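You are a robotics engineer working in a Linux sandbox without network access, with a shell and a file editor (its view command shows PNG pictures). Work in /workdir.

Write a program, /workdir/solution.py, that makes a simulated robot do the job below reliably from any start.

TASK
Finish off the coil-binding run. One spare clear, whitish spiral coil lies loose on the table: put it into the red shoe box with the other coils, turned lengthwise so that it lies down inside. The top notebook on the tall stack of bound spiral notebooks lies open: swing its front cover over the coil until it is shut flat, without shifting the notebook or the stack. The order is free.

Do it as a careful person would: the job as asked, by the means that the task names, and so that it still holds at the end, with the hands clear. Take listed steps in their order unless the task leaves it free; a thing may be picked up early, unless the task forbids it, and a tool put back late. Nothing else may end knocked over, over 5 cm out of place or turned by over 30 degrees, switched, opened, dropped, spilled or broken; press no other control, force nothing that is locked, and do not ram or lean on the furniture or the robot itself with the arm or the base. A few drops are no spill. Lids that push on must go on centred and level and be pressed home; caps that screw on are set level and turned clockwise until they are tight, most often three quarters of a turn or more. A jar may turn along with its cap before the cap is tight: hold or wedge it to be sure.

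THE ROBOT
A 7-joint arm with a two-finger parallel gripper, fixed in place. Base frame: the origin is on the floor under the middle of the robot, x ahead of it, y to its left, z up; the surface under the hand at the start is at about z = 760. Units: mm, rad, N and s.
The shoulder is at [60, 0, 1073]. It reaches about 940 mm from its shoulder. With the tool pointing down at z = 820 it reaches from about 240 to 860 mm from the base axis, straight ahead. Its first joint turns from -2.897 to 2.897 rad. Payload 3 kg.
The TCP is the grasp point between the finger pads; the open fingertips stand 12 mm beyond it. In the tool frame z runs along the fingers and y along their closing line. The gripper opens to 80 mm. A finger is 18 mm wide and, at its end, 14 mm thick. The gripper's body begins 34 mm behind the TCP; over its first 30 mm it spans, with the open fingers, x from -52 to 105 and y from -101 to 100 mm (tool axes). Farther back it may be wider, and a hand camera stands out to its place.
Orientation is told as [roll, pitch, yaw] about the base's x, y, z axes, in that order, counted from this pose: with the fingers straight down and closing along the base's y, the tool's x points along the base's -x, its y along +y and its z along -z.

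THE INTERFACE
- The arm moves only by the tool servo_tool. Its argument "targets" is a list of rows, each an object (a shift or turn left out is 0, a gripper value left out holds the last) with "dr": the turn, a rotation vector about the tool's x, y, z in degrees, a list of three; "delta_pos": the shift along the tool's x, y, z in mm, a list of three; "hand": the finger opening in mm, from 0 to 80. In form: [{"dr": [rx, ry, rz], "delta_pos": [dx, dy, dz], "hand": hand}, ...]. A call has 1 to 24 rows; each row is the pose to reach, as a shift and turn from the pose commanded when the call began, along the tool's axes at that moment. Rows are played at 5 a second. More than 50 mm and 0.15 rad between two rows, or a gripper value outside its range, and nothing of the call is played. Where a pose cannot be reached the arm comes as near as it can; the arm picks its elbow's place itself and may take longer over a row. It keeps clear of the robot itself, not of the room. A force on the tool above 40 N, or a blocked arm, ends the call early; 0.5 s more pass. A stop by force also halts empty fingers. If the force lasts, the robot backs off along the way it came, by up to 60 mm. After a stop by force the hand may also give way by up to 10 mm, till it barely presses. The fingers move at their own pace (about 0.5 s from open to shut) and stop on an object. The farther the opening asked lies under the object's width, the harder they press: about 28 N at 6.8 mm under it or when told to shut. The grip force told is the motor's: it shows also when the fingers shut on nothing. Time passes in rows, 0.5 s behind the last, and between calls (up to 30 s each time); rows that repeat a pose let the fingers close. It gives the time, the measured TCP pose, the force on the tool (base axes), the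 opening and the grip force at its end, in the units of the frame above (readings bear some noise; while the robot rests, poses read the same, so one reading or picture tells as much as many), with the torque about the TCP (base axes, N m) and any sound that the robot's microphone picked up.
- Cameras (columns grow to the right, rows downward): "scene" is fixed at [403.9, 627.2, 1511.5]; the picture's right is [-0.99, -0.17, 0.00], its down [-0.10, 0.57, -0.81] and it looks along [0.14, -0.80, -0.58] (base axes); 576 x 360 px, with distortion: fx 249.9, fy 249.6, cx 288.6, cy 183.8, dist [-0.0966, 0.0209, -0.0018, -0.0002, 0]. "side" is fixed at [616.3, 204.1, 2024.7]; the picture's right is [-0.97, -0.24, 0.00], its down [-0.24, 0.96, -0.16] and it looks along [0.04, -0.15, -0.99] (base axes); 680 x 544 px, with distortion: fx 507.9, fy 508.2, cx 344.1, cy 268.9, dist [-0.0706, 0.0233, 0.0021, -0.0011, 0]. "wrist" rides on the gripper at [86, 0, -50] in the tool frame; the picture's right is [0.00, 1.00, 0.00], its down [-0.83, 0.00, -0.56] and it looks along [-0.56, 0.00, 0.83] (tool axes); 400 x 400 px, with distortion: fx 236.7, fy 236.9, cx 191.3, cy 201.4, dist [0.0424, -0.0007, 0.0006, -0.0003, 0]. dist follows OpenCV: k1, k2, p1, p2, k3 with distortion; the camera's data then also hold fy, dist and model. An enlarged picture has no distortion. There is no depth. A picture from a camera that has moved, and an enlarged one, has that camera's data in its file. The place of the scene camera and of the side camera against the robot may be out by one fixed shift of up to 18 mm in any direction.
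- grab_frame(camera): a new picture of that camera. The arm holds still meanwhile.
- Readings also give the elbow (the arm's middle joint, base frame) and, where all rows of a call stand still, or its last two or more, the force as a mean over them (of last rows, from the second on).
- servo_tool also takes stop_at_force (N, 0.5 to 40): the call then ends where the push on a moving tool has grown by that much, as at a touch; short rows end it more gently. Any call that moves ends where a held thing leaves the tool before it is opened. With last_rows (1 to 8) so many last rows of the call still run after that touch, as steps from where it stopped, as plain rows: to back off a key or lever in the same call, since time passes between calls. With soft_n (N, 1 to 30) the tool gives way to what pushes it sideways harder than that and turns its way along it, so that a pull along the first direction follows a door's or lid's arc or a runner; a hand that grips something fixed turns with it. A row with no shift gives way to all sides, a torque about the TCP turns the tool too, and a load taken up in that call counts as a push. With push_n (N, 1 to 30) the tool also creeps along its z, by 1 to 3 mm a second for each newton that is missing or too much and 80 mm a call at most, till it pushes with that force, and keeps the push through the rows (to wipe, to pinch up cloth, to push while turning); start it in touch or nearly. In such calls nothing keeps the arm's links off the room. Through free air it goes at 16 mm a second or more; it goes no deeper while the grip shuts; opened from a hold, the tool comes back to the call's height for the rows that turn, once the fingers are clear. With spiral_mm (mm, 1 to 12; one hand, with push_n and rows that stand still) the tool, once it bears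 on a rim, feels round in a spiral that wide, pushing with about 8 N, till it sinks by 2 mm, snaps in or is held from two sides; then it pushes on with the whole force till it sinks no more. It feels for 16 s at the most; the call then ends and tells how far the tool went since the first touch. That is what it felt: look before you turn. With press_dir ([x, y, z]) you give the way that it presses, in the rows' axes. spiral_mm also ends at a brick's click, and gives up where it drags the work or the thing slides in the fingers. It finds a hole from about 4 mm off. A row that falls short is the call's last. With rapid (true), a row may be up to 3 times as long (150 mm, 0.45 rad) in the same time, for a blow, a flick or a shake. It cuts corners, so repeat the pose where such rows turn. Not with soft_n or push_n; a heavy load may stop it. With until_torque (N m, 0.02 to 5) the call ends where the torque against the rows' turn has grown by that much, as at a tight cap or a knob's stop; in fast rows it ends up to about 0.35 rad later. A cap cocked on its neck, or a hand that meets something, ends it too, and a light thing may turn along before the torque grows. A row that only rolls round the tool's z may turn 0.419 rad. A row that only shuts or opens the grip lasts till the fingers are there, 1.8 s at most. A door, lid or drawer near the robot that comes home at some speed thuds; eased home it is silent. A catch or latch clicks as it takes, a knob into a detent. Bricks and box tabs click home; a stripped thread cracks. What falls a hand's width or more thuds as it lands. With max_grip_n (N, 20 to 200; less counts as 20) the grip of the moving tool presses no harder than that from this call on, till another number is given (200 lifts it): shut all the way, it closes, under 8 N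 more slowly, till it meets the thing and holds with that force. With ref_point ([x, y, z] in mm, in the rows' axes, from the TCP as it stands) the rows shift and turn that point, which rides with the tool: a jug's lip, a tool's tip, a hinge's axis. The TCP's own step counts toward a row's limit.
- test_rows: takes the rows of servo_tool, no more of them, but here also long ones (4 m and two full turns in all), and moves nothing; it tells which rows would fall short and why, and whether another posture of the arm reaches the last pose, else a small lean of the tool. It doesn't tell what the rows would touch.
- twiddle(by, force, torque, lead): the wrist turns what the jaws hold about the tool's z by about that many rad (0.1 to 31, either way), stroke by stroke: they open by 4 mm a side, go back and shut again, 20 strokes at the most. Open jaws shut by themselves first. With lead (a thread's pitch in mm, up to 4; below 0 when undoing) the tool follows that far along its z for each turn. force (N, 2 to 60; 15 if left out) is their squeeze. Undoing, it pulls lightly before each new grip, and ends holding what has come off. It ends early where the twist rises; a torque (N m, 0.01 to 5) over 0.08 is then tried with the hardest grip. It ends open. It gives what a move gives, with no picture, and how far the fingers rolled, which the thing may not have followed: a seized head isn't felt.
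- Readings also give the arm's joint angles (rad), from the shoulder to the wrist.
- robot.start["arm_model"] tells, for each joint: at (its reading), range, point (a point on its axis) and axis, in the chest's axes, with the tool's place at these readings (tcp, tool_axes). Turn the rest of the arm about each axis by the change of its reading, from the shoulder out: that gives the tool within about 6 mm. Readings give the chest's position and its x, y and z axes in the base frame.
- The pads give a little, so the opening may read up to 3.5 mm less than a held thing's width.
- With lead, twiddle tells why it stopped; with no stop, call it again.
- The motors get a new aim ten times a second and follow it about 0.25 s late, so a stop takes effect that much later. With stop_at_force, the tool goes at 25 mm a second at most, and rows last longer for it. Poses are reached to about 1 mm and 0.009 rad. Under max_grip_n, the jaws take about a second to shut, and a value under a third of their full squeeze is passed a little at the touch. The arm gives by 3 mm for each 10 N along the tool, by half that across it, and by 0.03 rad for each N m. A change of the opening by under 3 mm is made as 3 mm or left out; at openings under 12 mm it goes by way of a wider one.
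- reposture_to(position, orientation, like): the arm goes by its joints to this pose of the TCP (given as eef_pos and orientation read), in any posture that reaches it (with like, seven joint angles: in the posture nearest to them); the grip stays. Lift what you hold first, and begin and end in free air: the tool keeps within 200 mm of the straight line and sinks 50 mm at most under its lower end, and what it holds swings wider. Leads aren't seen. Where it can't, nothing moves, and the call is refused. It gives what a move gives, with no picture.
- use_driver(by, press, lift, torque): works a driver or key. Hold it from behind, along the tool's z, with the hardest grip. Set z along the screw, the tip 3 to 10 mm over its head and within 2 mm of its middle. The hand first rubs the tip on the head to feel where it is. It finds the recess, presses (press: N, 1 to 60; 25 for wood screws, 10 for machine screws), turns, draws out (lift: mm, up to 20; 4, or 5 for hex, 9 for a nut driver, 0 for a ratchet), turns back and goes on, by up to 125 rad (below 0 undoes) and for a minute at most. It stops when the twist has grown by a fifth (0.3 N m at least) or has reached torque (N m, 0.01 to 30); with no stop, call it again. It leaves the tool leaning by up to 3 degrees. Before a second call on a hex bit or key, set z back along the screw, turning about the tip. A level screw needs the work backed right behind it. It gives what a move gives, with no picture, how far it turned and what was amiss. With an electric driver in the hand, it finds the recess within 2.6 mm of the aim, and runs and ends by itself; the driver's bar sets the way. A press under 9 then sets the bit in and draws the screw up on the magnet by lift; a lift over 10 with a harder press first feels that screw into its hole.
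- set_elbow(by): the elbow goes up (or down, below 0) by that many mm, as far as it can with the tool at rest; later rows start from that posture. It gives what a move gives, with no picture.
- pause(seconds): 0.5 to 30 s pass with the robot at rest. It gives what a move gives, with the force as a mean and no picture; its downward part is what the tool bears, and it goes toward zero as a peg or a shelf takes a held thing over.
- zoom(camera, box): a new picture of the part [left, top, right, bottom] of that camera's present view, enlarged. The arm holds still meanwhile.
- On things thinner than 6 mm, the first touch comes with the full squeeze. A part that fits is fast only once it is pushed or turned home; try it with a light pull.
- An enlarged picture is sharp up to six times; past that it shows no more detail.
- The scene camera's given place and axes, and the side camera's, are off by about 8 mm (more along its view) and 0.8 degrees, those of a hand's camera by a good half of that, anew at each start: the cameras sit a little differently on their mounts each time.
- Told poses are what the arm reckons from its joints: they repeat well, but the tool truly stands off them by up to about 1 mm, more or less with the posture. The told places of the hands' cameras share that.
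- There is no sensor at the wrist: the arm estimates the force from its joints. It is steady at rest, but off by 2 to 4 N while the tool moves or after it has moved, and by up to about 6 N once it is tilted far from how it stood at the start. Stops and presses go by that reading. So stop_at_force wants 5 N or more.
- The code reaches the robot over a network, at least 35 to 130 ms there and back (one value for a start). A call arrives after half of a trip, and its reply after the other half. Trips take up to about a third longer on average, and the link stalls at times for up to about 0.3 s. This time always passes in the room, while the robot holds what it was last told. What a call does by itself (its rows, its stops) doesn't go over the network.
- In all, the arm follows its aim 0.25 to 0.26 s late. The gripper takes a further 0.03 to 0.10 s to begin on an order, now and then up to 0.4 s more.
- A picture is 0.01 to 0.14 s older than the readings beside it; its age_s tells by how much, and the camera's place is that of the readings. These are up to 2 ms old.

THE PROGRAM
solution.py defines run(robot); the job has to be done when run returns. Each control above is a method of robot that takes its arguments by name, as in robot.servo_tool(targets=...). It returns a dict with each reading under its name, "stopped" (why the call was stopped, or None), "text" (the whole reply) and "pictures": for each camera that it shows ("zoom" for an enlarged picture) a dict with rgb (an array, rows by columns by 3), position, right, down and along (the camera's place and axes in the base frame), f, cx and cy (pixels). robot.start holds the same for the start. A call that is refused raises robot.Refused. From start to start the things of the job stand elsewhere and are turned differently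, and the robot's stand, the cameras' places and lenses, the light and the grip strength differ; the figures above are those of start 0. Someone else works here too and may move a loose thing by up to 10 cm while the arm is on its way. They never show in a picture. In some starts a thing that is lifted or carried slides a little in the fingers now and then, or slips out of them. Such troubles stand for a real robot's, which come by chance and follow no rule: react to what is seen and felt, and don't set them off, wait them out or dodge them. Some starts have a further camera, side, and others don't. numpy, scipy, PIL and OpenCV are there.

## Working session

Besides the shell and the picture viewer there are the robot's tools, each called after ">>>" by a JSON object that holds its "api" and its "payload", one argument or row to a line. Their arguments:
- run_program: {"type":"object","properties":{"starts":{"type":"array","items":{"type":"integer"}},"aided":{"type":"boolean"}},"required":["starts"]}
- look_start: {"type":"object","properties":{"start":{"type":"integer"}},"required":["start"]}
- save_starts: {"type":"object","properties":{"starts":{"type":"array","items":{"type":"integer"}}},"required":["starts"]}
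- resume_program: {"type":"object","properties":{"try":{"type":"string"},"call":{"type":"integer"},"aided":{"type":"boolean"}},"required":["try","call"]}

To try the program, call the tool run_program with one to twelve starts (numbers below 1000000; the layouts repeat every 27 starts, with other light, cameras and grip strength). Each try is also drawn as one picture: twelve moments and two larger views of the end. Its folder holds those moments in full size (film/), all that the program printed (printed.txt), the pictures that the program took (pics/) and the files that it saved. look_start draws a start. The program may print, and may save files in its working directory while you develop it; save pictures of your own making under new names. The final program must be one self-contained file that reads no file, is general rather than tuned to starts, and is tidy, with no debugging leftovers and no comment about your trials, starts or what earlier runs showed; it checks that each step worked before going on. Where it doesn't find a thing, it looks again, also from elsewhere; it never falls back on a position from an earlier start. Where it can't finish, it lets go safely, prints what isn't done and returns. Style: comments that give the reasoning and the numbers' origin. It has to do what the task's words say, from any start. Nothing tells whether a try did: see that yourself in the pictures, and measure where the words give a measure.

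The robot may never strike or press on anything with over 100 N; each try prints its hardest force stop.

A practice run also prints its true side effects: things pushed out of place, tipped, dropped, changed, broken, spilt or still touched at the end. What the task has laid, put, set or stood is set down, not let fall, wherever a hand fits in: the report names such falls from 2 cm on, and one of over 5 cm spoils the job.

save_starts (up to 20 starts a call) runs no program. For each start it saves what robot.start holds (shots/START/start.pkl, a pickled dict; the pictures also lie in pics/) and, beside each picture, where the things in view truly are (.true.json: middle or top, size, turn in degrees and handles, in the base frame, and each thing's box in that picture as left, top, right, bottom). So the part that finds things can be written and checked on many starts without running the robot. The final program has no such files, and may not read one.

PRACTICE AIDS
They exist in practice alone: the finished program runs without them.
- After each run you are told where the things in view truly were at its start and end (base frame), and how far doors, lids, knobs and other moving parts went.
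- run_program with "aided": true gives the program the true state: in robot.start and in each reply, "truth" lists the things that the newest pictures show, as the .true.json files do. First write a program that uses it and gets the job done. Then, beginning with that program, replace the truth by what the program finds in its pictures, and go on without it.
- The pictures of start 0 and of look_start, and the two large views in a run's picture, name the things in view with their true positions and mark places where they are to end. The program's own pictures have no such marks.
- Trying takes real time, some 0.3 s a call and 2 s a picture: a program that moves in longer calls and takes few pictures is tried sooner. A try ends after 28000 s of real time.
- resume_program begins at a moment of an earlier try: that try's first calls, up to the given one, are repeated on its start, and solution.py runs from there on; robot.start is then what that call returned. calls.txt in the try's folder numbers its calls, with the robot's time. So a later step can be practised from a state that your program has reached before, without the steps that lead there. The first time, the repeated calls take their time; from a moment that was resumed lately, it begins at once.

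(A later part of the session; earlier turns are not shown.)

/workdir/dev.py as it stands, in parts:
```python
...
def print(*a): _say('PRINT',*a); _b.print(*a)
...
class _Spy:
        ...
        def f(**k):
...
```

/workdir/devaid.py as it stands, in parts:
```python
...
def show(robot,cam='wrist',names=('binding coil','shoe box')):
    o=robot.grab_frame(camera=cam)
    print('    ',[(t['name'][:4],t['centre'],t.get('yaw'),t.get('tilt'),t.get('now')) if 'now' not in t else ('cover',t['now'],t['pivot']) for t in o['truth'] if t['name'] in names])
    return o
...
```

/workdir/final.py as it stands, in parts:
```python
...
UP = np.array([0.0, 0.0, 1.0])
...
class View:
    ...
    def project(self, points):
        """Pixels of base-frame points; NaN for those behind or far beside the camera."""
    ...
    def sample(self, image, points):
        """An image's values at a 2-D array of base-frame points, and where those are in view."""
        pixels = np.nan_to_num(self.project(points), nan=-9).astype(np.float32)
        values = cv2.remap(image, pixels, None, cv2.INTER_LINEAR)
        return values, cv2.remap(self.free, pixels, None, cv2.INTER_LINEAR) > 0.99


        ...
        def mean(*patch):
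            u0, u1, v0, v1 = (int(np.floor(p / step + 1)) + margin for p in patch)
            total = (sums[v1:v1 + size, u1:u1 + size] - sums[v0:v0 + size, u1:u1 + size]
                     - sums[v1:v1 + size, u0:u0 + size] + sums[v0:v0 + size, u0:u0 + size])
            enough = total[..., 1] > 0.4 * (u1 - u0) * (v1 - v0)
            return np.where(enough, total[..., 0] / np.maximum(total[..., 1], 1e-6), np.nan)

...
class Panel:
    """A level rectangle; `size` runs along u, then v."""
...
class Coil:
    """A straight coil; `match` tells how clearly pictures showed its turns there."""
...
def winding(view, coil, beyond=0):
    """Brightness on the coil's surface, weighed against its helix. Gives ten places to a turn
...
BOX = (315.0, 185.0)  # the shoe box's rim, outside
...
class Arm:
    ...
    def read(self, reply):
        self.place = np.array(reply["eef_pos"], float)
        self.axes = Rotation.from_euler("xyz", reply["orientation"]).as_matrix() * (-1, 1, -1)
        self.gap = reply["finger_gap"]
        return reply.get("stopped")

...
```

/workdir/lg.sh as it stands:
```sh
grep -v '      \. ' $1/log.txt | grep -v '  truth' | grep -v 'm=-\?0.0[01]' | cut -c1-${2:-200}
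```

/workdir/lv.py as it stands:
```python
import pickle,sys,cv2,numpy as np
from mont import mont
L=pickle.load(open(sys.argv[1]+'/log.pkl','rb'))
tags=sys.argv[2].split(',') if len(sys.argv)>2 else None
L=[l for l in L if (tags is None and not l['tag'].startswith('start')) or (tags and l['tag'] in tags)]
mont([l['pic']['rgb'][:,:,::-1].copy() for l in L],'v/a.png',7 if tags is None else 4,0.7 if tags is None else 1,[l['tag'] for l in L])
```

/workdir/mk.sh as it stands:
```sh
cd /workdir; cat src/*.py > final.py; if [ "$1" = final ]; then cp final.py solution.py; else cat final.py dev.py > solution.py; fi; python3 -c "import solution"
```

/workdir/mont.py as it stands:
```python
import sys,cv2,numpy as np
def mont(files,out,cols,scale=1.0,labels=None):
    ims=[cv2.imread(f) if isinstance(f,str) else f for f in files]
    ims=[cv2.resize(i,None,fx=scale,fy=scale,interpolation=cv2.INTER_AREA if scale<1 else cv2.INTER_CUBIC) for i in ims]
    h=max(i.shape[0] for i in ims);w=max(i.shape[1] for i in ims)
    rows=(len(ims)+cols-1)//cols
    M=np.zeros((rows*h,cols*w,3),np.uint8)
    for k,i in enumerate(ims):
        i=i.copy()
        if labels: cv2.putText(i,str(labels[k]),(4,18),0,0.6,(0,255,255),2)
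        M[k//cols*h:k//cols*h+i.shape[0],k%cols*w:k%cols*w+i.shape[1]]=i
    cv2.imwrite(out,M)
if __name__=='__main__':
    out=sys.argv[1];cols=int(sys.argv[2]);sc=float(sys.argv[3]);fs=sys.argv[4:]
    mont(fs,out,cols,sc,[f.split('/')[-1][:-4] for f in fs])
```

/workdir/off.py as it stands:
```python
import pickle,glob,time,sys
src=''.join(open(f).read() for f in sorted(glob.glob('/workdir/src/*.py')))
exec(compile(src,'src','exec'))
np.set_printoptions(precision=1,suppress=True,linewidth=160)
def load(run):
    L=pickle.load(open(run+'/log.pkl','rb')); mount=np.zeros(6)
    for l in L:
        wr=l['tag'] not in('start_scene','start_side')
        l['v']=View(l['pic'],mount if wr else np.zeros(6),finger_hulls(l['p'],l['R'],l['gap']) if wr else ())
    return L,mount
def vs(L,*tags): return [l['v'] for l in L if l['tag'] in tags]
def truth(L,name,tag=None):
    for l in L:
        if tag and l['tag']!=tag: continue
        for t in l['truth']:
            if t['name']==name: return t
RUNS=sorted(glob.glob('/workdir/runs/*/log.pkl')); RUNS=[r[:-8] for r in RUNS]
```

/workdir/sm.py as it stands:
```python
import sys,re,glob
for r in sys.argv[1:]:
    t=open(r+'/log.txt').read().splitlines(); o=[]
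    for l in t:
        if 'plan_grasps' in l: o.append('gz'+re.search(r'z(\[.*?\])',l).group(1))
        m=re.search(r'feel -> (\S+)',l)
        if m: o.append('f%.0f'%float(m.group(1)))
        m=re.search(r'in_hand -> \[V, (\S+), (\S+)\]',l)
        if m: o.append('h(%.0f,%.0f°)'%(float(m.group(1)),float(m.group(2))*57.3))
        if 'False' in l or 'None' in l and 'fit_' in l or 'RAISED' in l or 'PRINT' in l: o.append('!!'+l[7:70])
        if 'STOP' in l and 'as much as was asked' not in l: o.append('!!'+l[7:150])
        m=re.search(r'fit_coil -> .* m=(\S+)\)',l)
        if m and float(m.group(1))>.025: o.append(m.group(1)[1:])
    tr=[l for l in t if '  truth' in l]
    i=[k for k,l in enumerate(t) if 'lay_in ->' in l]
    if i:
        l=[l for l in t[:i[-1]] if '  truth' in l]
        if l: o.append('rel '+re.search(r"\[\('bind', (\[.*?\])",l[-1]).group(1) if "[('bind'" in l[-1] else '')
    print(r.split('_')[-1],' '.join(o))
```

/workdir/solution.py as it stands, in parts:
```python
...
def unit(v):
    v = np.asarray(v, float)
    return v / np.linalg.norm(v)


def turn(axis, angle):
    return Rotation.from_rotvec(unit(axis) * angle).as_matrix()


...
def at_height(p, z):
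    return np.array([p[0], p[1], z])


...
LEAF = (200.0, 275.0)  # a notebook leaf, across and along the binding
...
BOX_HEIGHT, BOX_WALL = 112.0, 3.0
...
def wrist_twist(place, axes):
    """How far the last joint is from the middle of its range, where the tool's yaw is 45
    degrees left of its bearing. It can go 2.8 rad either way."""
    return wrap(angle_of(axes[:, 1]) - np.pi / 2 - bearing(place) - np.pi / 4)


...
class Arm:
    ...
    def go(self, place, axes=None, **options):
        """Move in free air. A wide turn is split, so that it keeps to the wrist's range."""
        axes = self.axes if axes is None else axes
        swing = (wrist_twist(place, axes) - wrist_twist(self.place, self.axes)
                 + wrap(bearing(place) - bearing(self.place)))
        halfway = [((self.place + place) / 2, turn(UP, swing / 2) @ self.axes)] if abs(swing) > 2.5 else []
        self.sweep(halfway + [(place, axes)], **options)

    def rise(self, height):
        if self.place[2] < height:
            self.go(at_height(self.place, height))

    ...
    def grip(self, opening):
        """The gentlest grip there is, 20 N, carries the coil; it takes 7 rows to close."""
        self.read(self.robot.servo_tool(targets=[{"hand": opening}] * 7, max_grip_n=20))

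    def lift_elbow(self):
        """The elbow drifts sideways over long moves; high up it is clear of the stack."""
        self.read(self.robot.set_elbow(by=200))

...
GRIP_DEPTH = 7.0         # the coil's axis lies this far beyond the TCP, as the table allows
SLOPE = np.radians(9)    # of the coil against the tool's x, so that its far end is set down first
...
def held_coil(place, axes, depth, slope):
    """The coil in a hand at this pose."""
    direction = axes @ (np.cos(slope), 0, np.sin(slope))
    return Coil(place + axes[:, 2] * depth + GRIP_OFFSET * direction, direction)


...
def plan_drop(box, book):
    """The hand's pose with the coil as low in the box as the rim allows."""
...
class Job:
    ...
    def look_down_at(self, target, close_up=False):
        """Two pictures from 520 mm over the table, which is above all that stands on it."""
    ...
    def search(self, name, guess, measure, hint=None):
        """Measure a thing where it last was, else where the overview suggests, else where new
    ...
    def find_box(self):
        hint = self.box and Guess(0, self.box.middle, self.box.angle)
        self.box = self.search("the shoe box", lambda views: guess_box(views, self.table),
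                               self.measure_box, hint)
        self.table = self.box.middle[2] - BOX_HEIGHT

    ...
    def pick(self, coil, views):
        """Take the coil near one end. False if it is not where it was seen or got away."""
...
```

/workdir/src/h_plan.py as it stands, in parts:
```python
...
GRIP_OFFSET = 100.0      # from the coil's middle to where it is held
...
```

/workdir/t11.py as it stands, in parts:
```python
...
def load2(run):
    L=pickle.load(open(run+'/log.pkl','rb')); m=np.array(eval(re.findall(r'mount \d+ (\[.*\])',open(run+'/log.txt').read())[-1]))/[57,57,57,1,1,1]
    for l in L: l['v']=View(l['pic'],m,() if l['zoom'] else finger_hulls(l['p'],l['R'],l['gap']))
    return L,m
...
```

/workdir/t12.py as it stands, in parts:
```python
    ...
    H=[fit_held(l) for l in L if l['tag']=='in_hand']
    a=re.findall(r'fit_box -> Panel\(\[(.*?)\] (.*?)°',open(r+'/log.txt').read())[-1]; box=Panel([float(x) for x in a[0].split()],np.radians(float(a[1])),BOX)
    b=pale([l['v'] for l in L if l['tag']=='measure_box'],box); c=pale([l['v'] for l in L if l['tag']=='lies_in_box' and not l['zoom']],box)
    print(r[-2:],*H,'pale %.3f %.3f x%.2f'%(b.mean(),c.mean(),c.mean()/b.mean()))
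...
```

View /workdir/start0/pics/000_side.png

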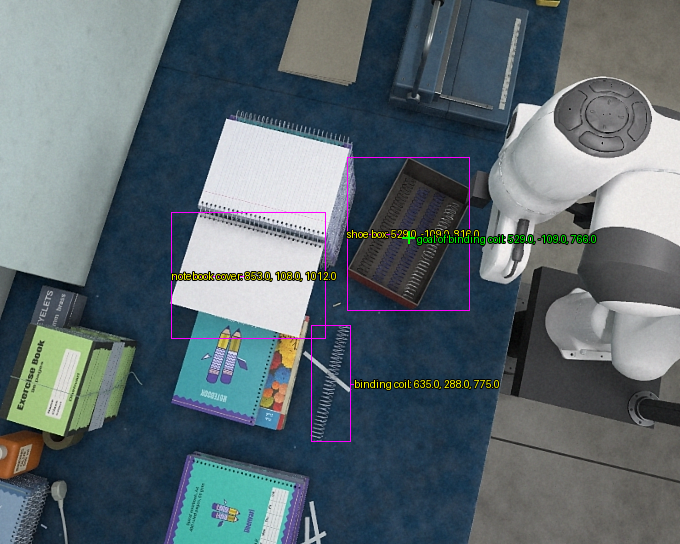

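View /workdir/runs/013_start47/film.png

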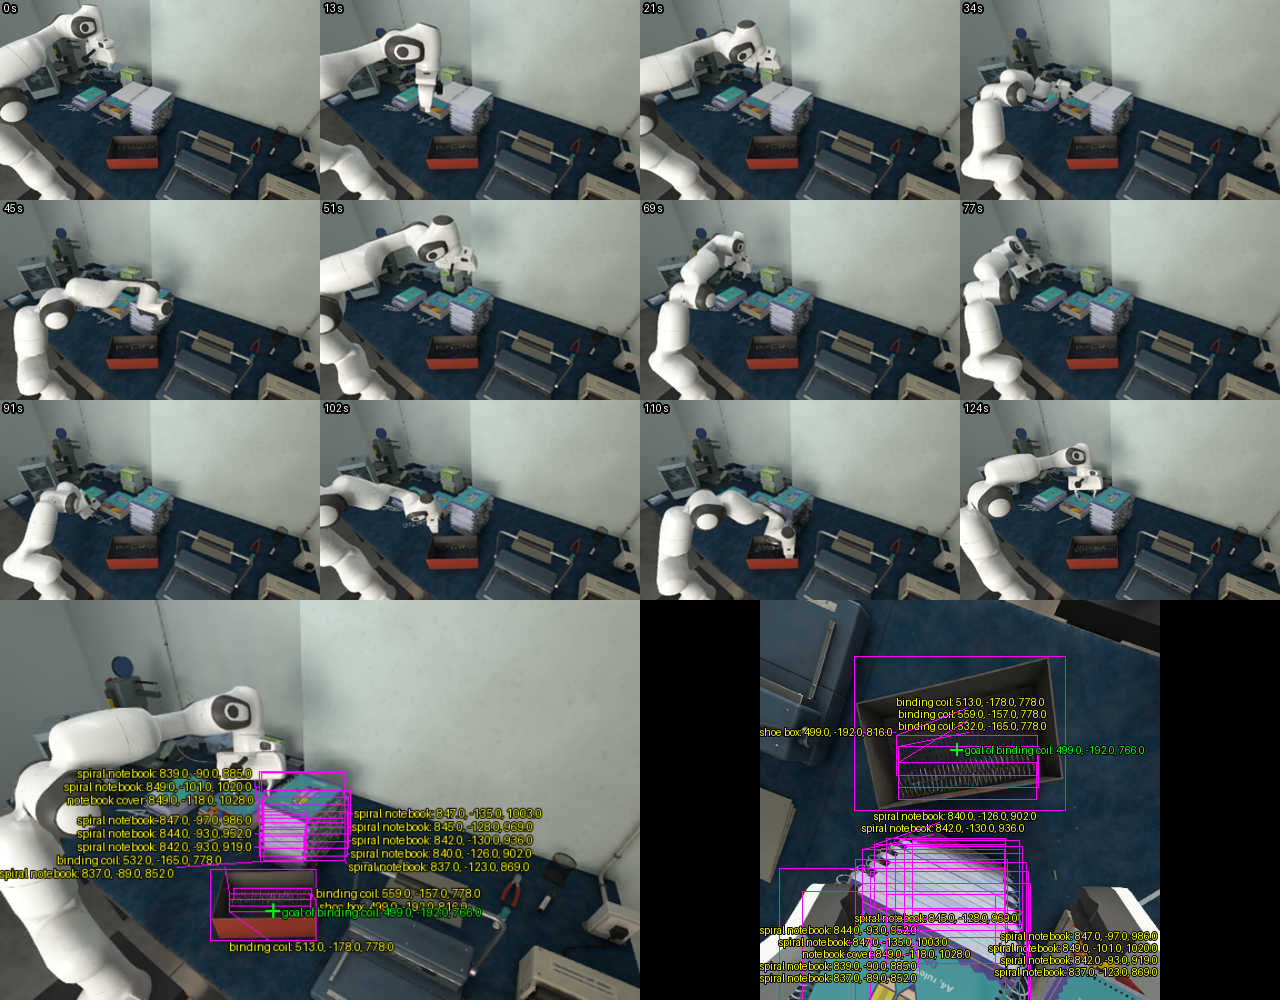

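```bash
cd /workdir && sh lg.sh runs/013_start47; cat runs/013_start47/calls.txt | cut -c1-110 | tail -50; python3 lv.py runs/013_start47 still_there,in_hand,lies_in_box; python3 sm.py runs/013_*
```

```text
  13.5 mount 6 [-0.3, -0.6, -0.42, -3.3, 4.2, 9.13]
  13.5 guess_notebook -> [G(0.55 [ 862.    0. 1010.] 90°), G(0.53 [ 830.    0. 1035.] 90°), G(0.50 [894.   0. 985.] 90°)]
  24.2 mount 9 [-0.2, -0.51, -0.43, -3.88, 4.05, 9.64]
  24.2 guess_notebook -> [G(0.72 [ 862.    0. 1010.] 90°), G(0.66 [ 838.    0. 1035.] 90°), G(0.62 [886.   0. 985.] 90°)]
  24.2 fit_panel -> [Panel([ 831.7 -109.3 1031.2] 89.0°), [0.99, 0.13, 0.99, 0.0]]
  24.2 fit_panel -> [Panel([ 852.9  101.2 1016.7] 89.1°), [1.0, 1.0, 0.6, 0.98]]
  24.2 fit_notebook -> Book([ 851.2   -3.8 1024.7] -0.9°)
  34.0 feel -> 1.03
  48.7 swing_cover -> None
  53.3 mount 11 [-0.22, -0.51, -0.42, -3.93, 3.86, 9.47]
  53.3 lies_shut -> True
  56.0 guess_box -> [G(0.61 [ 504. -192.  872.] 124°), G(0.32 [ 786. -522.  872.] 92°), G(0.16 [ 504. -666.  872.] 0°)]
  61.6 mount 13 [-0.17, -0.56, -0.4, -3.41, 1.03, 10.0]
  61.6 guess_box -> [G(0.68 [ 498. -198.  872.] 124°), G(0.23 [756. -24. 872.] 88°), G(0.21 [ 864. -534.  872.] 0°)]
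  61.6 fit_panel -> [Panel([ 499.8 -192.7  875.6] 123.6°), [1.0, 0.94, 1.0, 0.94]]
  61.6 fit_panel -> [Panel([ 500.6 -193.   872. ] 124.1°), [0.49, 0.58, 1.0, 0.87]]
  61.6 fit_box -> Panel([ 500.6 -193.   872. ] 124.1°)
  61.6 guess_coil -> [G(0.38 [634. 288. 775.] 90°), G(0.34 [ 370. -656.  775.] 90°), G(0.22 [582. 692. 775.] 99°)]
  61.6 fit_coil -> Coil([635.6 288.6 775. ] 89.1° el 0.0 m=0.17)
  72.8 mount 15 [-0.25, -0.58, -0.39, -3.28, 1.34, 9.85]
  72.8 guess_coil -> [G(0.32 [638. 284. 775.] 90°), G(0.13 [830. 556. 775.] 3°), G(0.11 [818. 356. 775.] 87°)]
  72.8 fit_coil -> Coil([636.5 289.5 775. ] 89.3° el 0.0 m=0.27)
  72.8 fit_coil -> Coil([636.6 289.5 774.6] 89.3° el -0.2 m=0.32)
  77.0 plan_grasps -> [[[637.9 389.5 774.6], R(x[-0.05, -0.99, 0.15] z[0.22, -0.16, -0.96])], [[637.9 389.5 774.6], R(x[-0.07, -0.99, 0.15] z[0.34, -0.16, -0.93])]]
  79.0 fit_coil -> Coil([635.8 289.2 774.6] 89.4° el 0.0 m=0.40)
  79.0 still_there -> True
  80.3 fit_coil -> Coil([636.1 294.  774.6] 89.6° el 0.0 m=0.33)
  80.3 still_there -> True
  83.7 feel -> 1.34
  83.7 fit_coil -> Coil([635.9 289.2 774.6] 89.7° el 0.0 m=0.34)
  83.7 still_there -> True
  86.4    STOP ['pick'] [636.7, 390.5, 781.4] stopped in row 2: the force on the tool changed by as much as was asked; the commanded pose now lies on the row's line, as far along as the tool got [-1.4
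  87.4    STOP ['pick'] [636.8, 390.5, 781.3] stopped in row 1: the force on the tool changed by as much as was asked; the commanded pose now lies on the row's line, as far along as the tool got [-1.7
  87.4 feel -> 6.85
  92.0 pick -> True
  93.5 plan_drop -> [[ 589.9 -248.6  815.2], R(x[-0.62, 0.79, -0.0] z[0.31, 0.24, -0.92]), [ 0.8  0.6 -0. ]]
 102.0 in_hand -> [V, 28.32, 0.80]
 104.2 in_hand -> [V, 17.64, 0.82]
 104.2 fit_panel -> [Panel([ 503.1 -194.   872. ] 123.8°), [nan, nan, 0.88, 0.81]]
 104.2 box_unmoved -> True
 110.3    STOP ['lay_in'] [590.3, -247.1, 817.2] stopped in row 3: the force on the tool changed by as much as was asked; the commanded pose now lies on the row's line, as far along as the tool got [-
 111.4    STOP ['lay_in'] [590.3, -247.4, 817.1] stopped in row 1: the force on the tool changed by as much as was asked; the commanded pose now lies on the row's line, as far along as the tool got [-
 111.4 feel -> 11.94
 111.4 in_hand -> [V, 21.09, 0.81]
 123.5 mount 17 [-0.23, -0.58, -0.38, -3.31, 1.45, 9.82]
 123.5 fit_coil -> Coil([ 560.7 -154.1  777.5] 124.0° el -0.7 m=0.24)
 123.5 lies_in_box -> True
26 47.3 s servo_tool
27 48.7 s servo_tool
28 51.2 s servo_tool
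29 51.3 s grab_frame
30 53.3 s servo_tool
31 53.5 s grab_frame
32 56.0 s set_elbow
33 59.0 s servo_tool
34 59.2 s grab_frame
35 61.6 s servo_tool
36 61.7 s grab_frame
37 69.4 s servo_tool
38 69.5 s grab_frame
39 69.6 s zoom
40 72.8 s servo_tool
41 72.9 s grab_frame
42 73.0 s zoom
43 77.0 s set_elbow
44 79.0 s servo_tool
45 79.1 s grab_frame
46 80.3 s servo_tool
47 80.5 s grab_frame
48 83.7 s servo_tool
49 83.8 s grab_frame
50 86.4 s servo_tool
51 87.4 s servo_tool
52 88.2 s servo_tool
53 90.7 s servo_tool
54 92.0 s servo_tool
55 93.5 s servo_tool
56 96.2 s servo_tool
57 101.1 s servo_tool
58 102.0 s set_elbow
59 102.1 s grab_frame
60 104.2 s servo_tool
61 104.4 s grab_frame
62 105.8 s servo_tool
63 110.3 s servo_tool
64 111.4 s servo_tool
65 111.6 s grab_frame
66 114.0 s servo_tool
67 115.6 s servo_tool
68 117.8 s servo_tool
69 119.0 s servo_tool
70 120.8 s servo_tool
71 120.9 s grab_frame
72 121.0 s zoom
73 123.5 s servo_tool
74 123.6 s grab_frame
75 123.7 s zoom
start32 f1 .20 .26 .32 gz[0.04, -0.27, -0.96] .40 .36 f1 .30 f8 h(9,7°) h(7,10°) f11 h(8,8°) .16
start39 f1 .30 .33 .36 gz[0.04, -0.27, -0.96] .40 .34 f1 .29 f8 h(8,9°) h(8,9°) f11 h(7,7°) .23
start45 f1 .23 .30 .34 gz[0.22, -0.16, -0.96] .40 .32 f1 .30 f8 h(9,13°) h(7,13°) f10 h(6,8°) .20
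start47 f1 .17 .27 .32 gz[0.22, -0.16, -0.96] .40 .33 f1 .34 f7 h(28,46°) h(18,47°) f12 h(21,46°) .24
start48 f1 .15 .29 .06 .34 gz[0.22, -0.16, -0.96] .39 .33 f1 .31 f7 h(9,7°) h(8,9°) f10 h(8,7°) .26
start49 f1 .27 .34 .36 gz[0.22, -0.16, -0.96] .40 .32 f1 .26 f7 h(8,10°) h(7,11°) f10 h(8,9°) .32
start50 f1 .24 .36 .07 .37 gz[0.22, -0.16, -0.96] .40 .34 f1 .25 f8 h(12,7°) h(9,9°) f10 h(9,9°) .33
start51 f1 .10 .25 .32 gz[0.22, -0.16, -0.96] .41 .32 f0 .31 f8 h(7,10°) h(7,14°) f10 h(6,7°) .20
start52 f1 .20 .34 .36 gz[0.22, -0.16, -0.96] .38 .34 f2 .25 f8 h(9,6°) h(9,7°) f11 h(17,22°) .26
start53 f1 .31 .37 .36 gz[0.22, -0.16, -0.96] .37 .32 f1 .24 f8 h(6,9°) h(6,10°) f10 h(5,6°) .26
```

View /workdir/v/a.png

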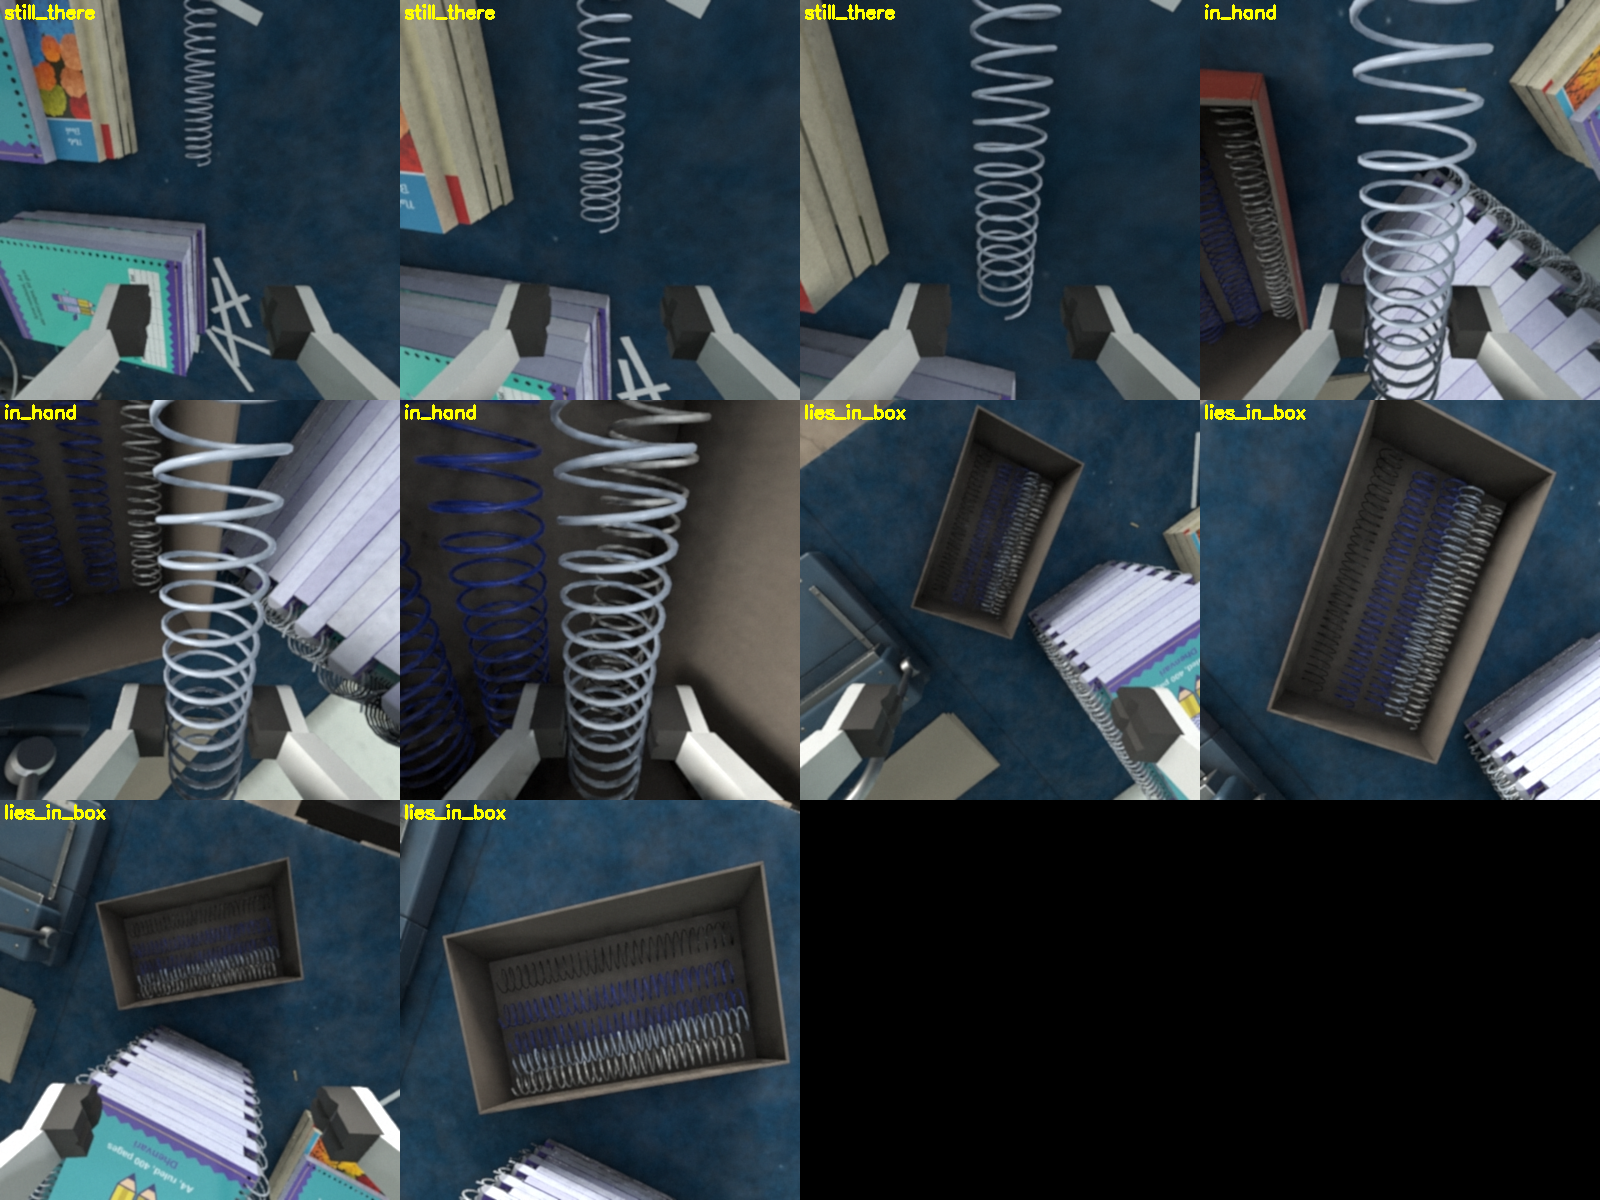

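```bash
cd /workdir && cat > t13.py <<'EOF'
from t11 import *
def held(place,axes,depth,slope,aside=0,skew=0):
    d=axes@(np.cos(slope),skew,np.sin(slope))
    return Coil(place+axes@(0,aside,depth)+GRIP_OFFSET*d,d)
def match(v,c):
    _,s,seen=winding(v,c); return abs(s.sum())/max(seen.sum(),80)
def fit_held(l):
    v=l['v']; f=lambda h:-match(v,held(l['p'],l['R'],*h))
    G=list(itertools.product((3,7,11,15,19),np.arange(-0.5,1.2,0.04),(-3,0,3),(0,)))
    sc=np.array([f(g) for g in G]); best=None
    for k in np.argsort(sc)[:3]:
        s=np.array(G[k],float)
        r=optimize.minimize(f,s,method='Nelder-Mead',options=dict(initial_simplex=s+np.r_[[0*s],np.diag([3,.02,2,.02])],xatol=.1,fatol=.002))
        if best is None or r.fun<best.fun: best=r
    r=best
    far=np.abs(np.array(G)[:,1]-r.x[1])>.25
    return '(%.0f %.0f° %.1f %.1f | %.2f g%.2f o%.2f)'%(r.x[0],r.x[1]*57.3,r.x[2],r.x[3]*57.3,-r.fun,-sc.min(),-sc[far].min())
if __name__=='__main__':
  for r in sorted(glob.glob('runs/01[23]_*')):
    L,m=load2(r); t0=time.time()
    print(r[-2:],*[fit_held(l) for l in L if l['tag']=='in_hand'])
  print(time.time()-t0)
EOF
python3 t13.py; nproc
```

```text
27 (9 10° 1.3 0.6 | 0.25 g0.22 o0.09) (8 10° 0.9 1.0 | 0.25 g0.17 o0.11) (10 6° 0.9 1.1 | 0.33 g0.23 o0.10)
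28 (15 9° 2.2 -0.1 | 0.23 g0.20 o0.10) (15 9° 1.1 0.6 | 0.32 g0.24 o0.10) (16 6° 0.9 0.6 | 0.31 g0.20 o0.11)
29 (11 9° 0.2 0.8 | 0.30 g0.25 o0.11) (11 9° 0.4 0.8 | 0.32 g0.25 o0.09) (11 6° 1.0 0.9 | 0.35 g0.27 o0.10)
33 (10 9° 1.6 0.3 | 0.26 g0.18 o0.11) (10 9° 1.6 0.5 | 0.34 g0.25 o0.10) (10 7° 1.7 0.4 | 0.34 g0.26 o0.11)
35 (11 9° -0.0 0.3 | 0.32 g0.31 o0.11) (11 9° -0.5 0.6 | 0.35 g0.33 o0.10) (15 5° -0.6 -0.4 | 0.30 g0.26 o0.13)
36 (12 9° 1.5 0.5 | 0.28 g0.17 o0.09) (13 8° 0.9 1.6 | 0.23 g0.20 o0.10) (11 7° 1.4 1.3 | 0.26 g0.17 o0.10)
38 (11 9° 1.1 0.3 | 0.33 g0.26 o0.10) (11 11° 1.4 0.4 | 0.23 g0.17 o0.09) (12 7° 1.1 1.4 | 0.30 g0.21 o0.11)
40 (12 8° -0.1 -0.3 | 0.28 g0.24 o0.10) (14 8° -0.2 0.6 | 0.26 g0.22 o0.09) (13 8° -0.1 0.4 | 0.31 g0.28 o0.12)
41 (11 10° -0.7 1.0 | 0.24 g0.22 o0.11) (12 9° 0.0 0.3 | 0.24 g0.22 o0.12) (11 7° -0.7 1.0 | 0.29 g0.26 o0.12)
42 (10 11° -1.7 1.1 | 0.27 g0.21 o0.09) (12 14° -1.7 1.3 | 0.29 g0.23 o0.10) (12 6° -1.1 0.7 | 0.32 g0.23 o0.10)
43 (13 12° 2.2 0.7 | 0.25 g0.21 o0.10) (16 10° 2.8 0.5 | 0.29 g0.28 o0.10) (15 6° 2.4 0.8 | 0.30 g0.26 o0.11)
44 (13 9° 1.3 0.3 | 0.27 g0.20 o0.11) (11 10° 1.4 0.2 | 0.34 g0.25 o0.12) (10 7° 1.3 1.4 | 0.29 g0.19 o0.10)
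32 (6 11° 0.5 -0.2 | 0.29 g0.26 o0.11) (7 10° -0.0 -0.1 | 0.35 g0.34 o0.13) (8 8° 0.4 -0.1 | 0.31 g0.30 o0.11)
39 (8 10° 1.2 -0.0 | 0.30 g0.21 o0.10) (8 9° 0.9 0.5 | 0.32 g0.24 o0.12) (7 8° 1.1 0.3 | 0.29 g0.20 o0.11)
45 (7 13° 1.7 0.4 | 0.31 g0.27 o0.10) (8 13° 2.0 0.9 | 0.35 g0.29 o0.11) (7 8° 1.3 1.8 | 0.29 g0.20 o0.12)
47 (4 11° 1.5 0.3 | 0.24 g0.20 o0.09) (7 9° 2.7 0.2 | 0.28 g0.27 o0.12) (7 9° 2.4 0.7 | 0.28 g0.25 o0.09)
48 (7 10° 0.7 0.9 | 0.24 g0.20 o0.09) (8 9° 0.4 0.0 | 0.29 g0.26 o0.10) (8 8° 0.9 0.3 | 0.28 g0.21 o0.09)
49 (7 8° -2.5 0.5 | 0.29 g0.23 o0.11) (6 9° -1.9 0.3 | 0.29 g0.21 o0.09) (7 8° -1.8 0.0 | 0.33 g0.24 o0.11)
50 (7 10° 1.7 0.2 | 0.22 g0.17 o0.08) (7 7° 1.3 0.1 | 0.31 g0.20 o0.10) (8 7° 1.1 0.6 | 0.30 g0.18 o0.10)
51 (7 10° -0.4 0.1 | 0.26 g0.24 o0.09) (7 13° -0.3 -1.0 | 0.26 g0.23 o0.09) (6 7° 0.2 -0.4 | 0.33 g0.31 o0.11)
52 (9 7° 1.7 0.3 | 0.24 g0.17 o0.08) (7 10° 2.8 -0.8 | 0.25 g0.21 o0.11) (7 6° 1.9 0.5 | 0.27 g0.20 o0.11)
53 (6 9° -0.6 0.1 | 0.30 g0.27 o0.12) (6 10° 0.1 -0.2 | 0.22 g0.19 o0.11) (6 7° -0.4 0.2 | 0.29 g0.26 o0.10)
1.4769349098205566
2
```

```bash
cd /workdir && cat > t14.py <<'EOF'
from t11 import *
from mont import mont
def pale(views,box,show=None):
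    u,v=np.meshgrid(np.arange(-140,141,1.),np.arange(-88,89,1.))
    P=box.middle+u[...,None]*box.u+v[...,None]*box.v-UP*90
    o=[]
    for w in views:
        val,seen=w.sample(w.log_red,P)
        ground=np.median(val[seen])
        th=cv2.morphologyEx(val,cv2.MORPH_TOPHAT,np.ones((1,11)))
        th=np.minimum(th,np.maximum(val-ground,0))*seen
        o.append(np.percentile(np.maximum(th-0.1,0).sum(0),50))
        if show is not None: show.append(np.vstack([cv2.remap(w.rgb[...,::-1].copy(),w.project(P).astype(np.float32),None,1)*2,np.repeat((th*250).clip(0,255).astype(np.uint8)[...,None],3,2)]))
    return np.array(o)
S=[]
for r in sorted(glob.glob('runs/01[23]_*')):
    L,m=load2(r); t0=time.time()
    a=re.findall(r'fit_box -> Panel\(\[(.*?)\] (.*?)°',open(r+'/log.txt').read())[-1]; box=Panel([float(x) for x in a[0].split()],np.radians(float(a[1])),BOX)
    s=[]
    b=pale([l['v'] for l in L if l['tag']=='measure_box'],box,s); c=pale([l['v'] for l in L if l['tag']=='lies_in_box' and not l['zoom']],box,s); d=pale([l['v'] for l in L if l['tag']=='lies_in_box' and l['zoom']],box)
    print(r[-2:],b,c,d,'x%.2f'%(c.mean()/b.mean()))
    S.append((c.mean()/b.mean(),s))
S.sort(key=lambda s:s[0])
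cv2.imwrite('v/a.png',np.vstack([np.hstack(s[1]) for s in S[:3]]))
EOF
python3 t14.py
```

```text
27 [2.3 2.6] [4.8 4.1] [ 9.6 10.8] x1.82
28 [2.  3.8] [4.2 5. ] [8.6 7.6] x1.59
29 [3.3 1.9] [3.4 3.9] [7.9 7. ] x1.42
33 [3.8 2.7] [5.3 5.3] [8.8 8.6] x1.63
35 [3.9 5.3] [6.9 7.8] [ 9.9 12.4] x1.60
36 [4.6 4. ] [6.8 5.5] [8.8 8.1] x1.43
38 [3.6 3.8] [5.6 5.5] [7.6 8.6] x1.52
40 [4.2 4.8] [8.1 9.7] [11.4 14.5] x1.99
41 [2.2 2. ] [2.8 3.6] [7.3 7.3] x1.50
42 [5.  4.4] [9.4 9.4] [12.1 11.2] x2.01
43 [2.3 2.8] [4.1 4.5] [6.4 7.6] x1.68
44 [3.8 4.1] [5.5 5.9] [8.1 8.4] x1.44
32 [1.9 2.2] [3.1 3.3] [8.5 8.1] x1.58
39 [2.9 3.7] [4.2 4.8] [7.3 7.4] x1.36
45 [2.7 2.8] [3.8 5.3] [7.8 8.5] x1.63
47 [2. 2.] [4.4 3.7] [9.4 7.6] x2.01
48 [5.4 5. ] [8.9 7.9] [12.4 12.7] x1.61
49 [3.1 3. ] [5.7 6.9] [10.7 10. ] x2.08
50 [5.7 5.7] [10.1 10.6] [11.9 13.1] x1.82
51 [2.5 1.7] [3.7 3.7] [8.1 7.8] x1.77
52 [2.4 2.5] [3.5 4.3] [6.9 5.9] x1.60
53 [3.  3.1] [5.5 6.2] [7.2 7.7] x1.91
```

View /workdir/v/a.png

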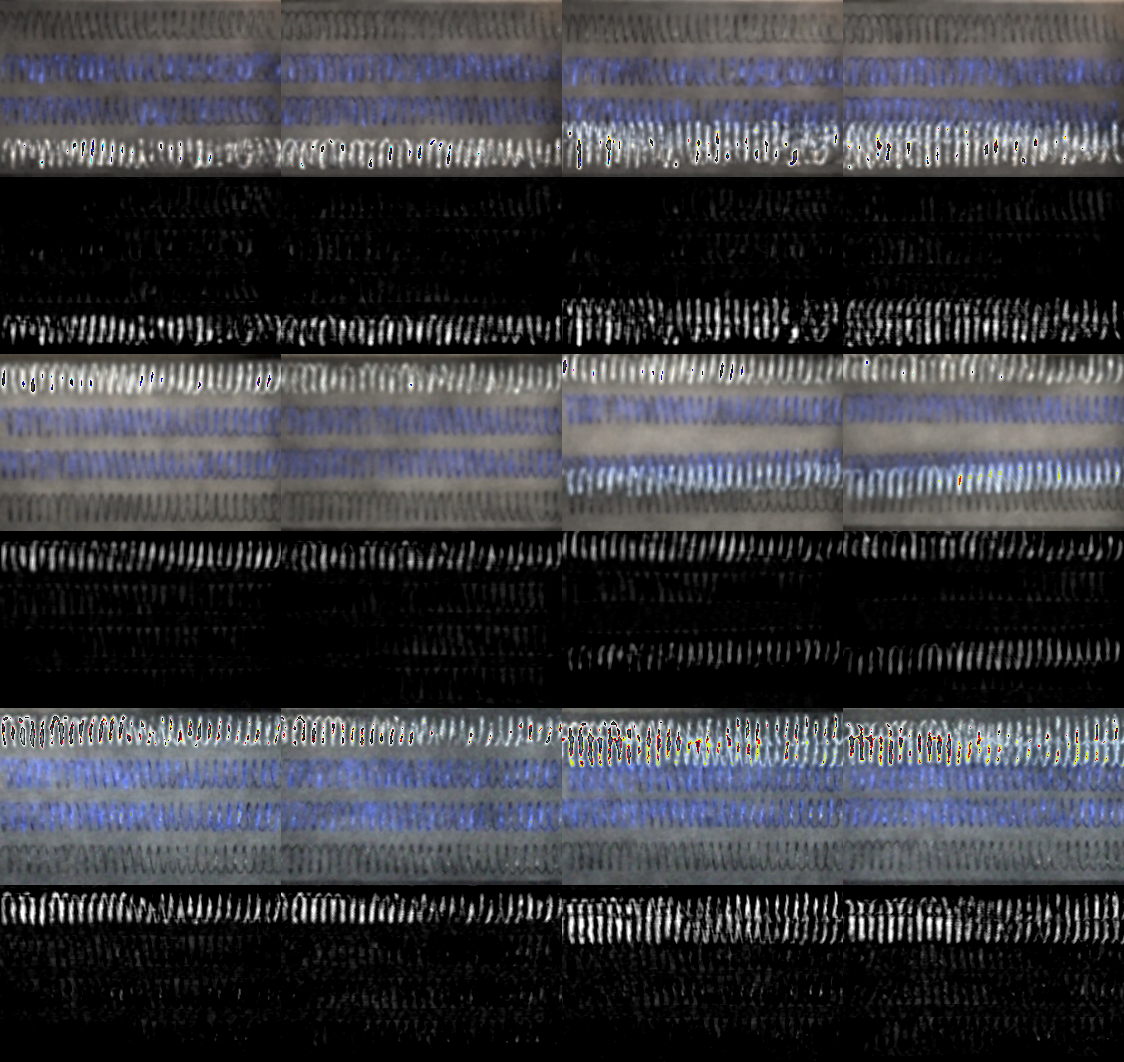

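```bash
cd /workdir && cat > inj1.py <<'EOF'

def _drop(job):
    arm=job.arm; rng=np.random.default_rng(int(arm.robot.start['pictures']['wrist']['rgb'].sum()))
    height=job.table+BOX_HEIGHT+90; arm.rise(height)
    place,axes,toward=plan_drop(job.box,job.book)
    offset=held_coil(np.zeros(3),np.eye(3),GRIP_DEPTH,SLOPE).middle
    start=held_coil(arm.place,arm.axes,GRIP_DEPTH,SLOPE).middle
    pivot=at_height((start+job.box.middle)/2,height)
    pivot-=job.book.along*max(0,(pivot-job.book.hinge)@job.book.along+LEAF[1]/2+220)
    arm.go(pivot-arm.axes@offset)
    ax=turn(UP,rng.choice([0,1])*rng.uniform(-1.2,1.2))@axes
    if abs(wrist_twist(pivot,ax))>2.3: ax=axes
    arm.go(pivot-ax@offset,ax)
    mid=at_height(job.box.middle+unit(at_height(pivot-job.box.middle,0))*rng.uniform(40,190),height)
    mid-=job.book.along*max(0,(mid-job.book.hinge)@job.book.along+LEAF[1]/2+200)
    arm.go(mid-ax@offset,ax)
    arm.grip(60)
    return mid
def _stow(self):
    self.arm.lift_elbow(); self.find_box()
    self.before()
    coil,views=self.search("the loose coil",self.coil_guesses,self.measure_coil,None)
    self.pick(coil,views); mid=_drop(self); self.arm.rise(self.table+300); self.arm.grip(80)
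    self.after(at_height(mid,self.table)); self.after_box()
def before(self): self.look_down_at(self.box.middle,close_up=True)
def after(self,p): self.look_down_at(p,close_up=True)
def after_box(self): self.look_down_at(self.box.middle,close_up=True)
Job.stow_coil=_stow; Job.before=before; Job.after=after; Job.after_box=after_box
EOF
sh mk.sh; cat inj1.py >> solution.py; python3 -c "import solution"
```

```text
(no output)
```

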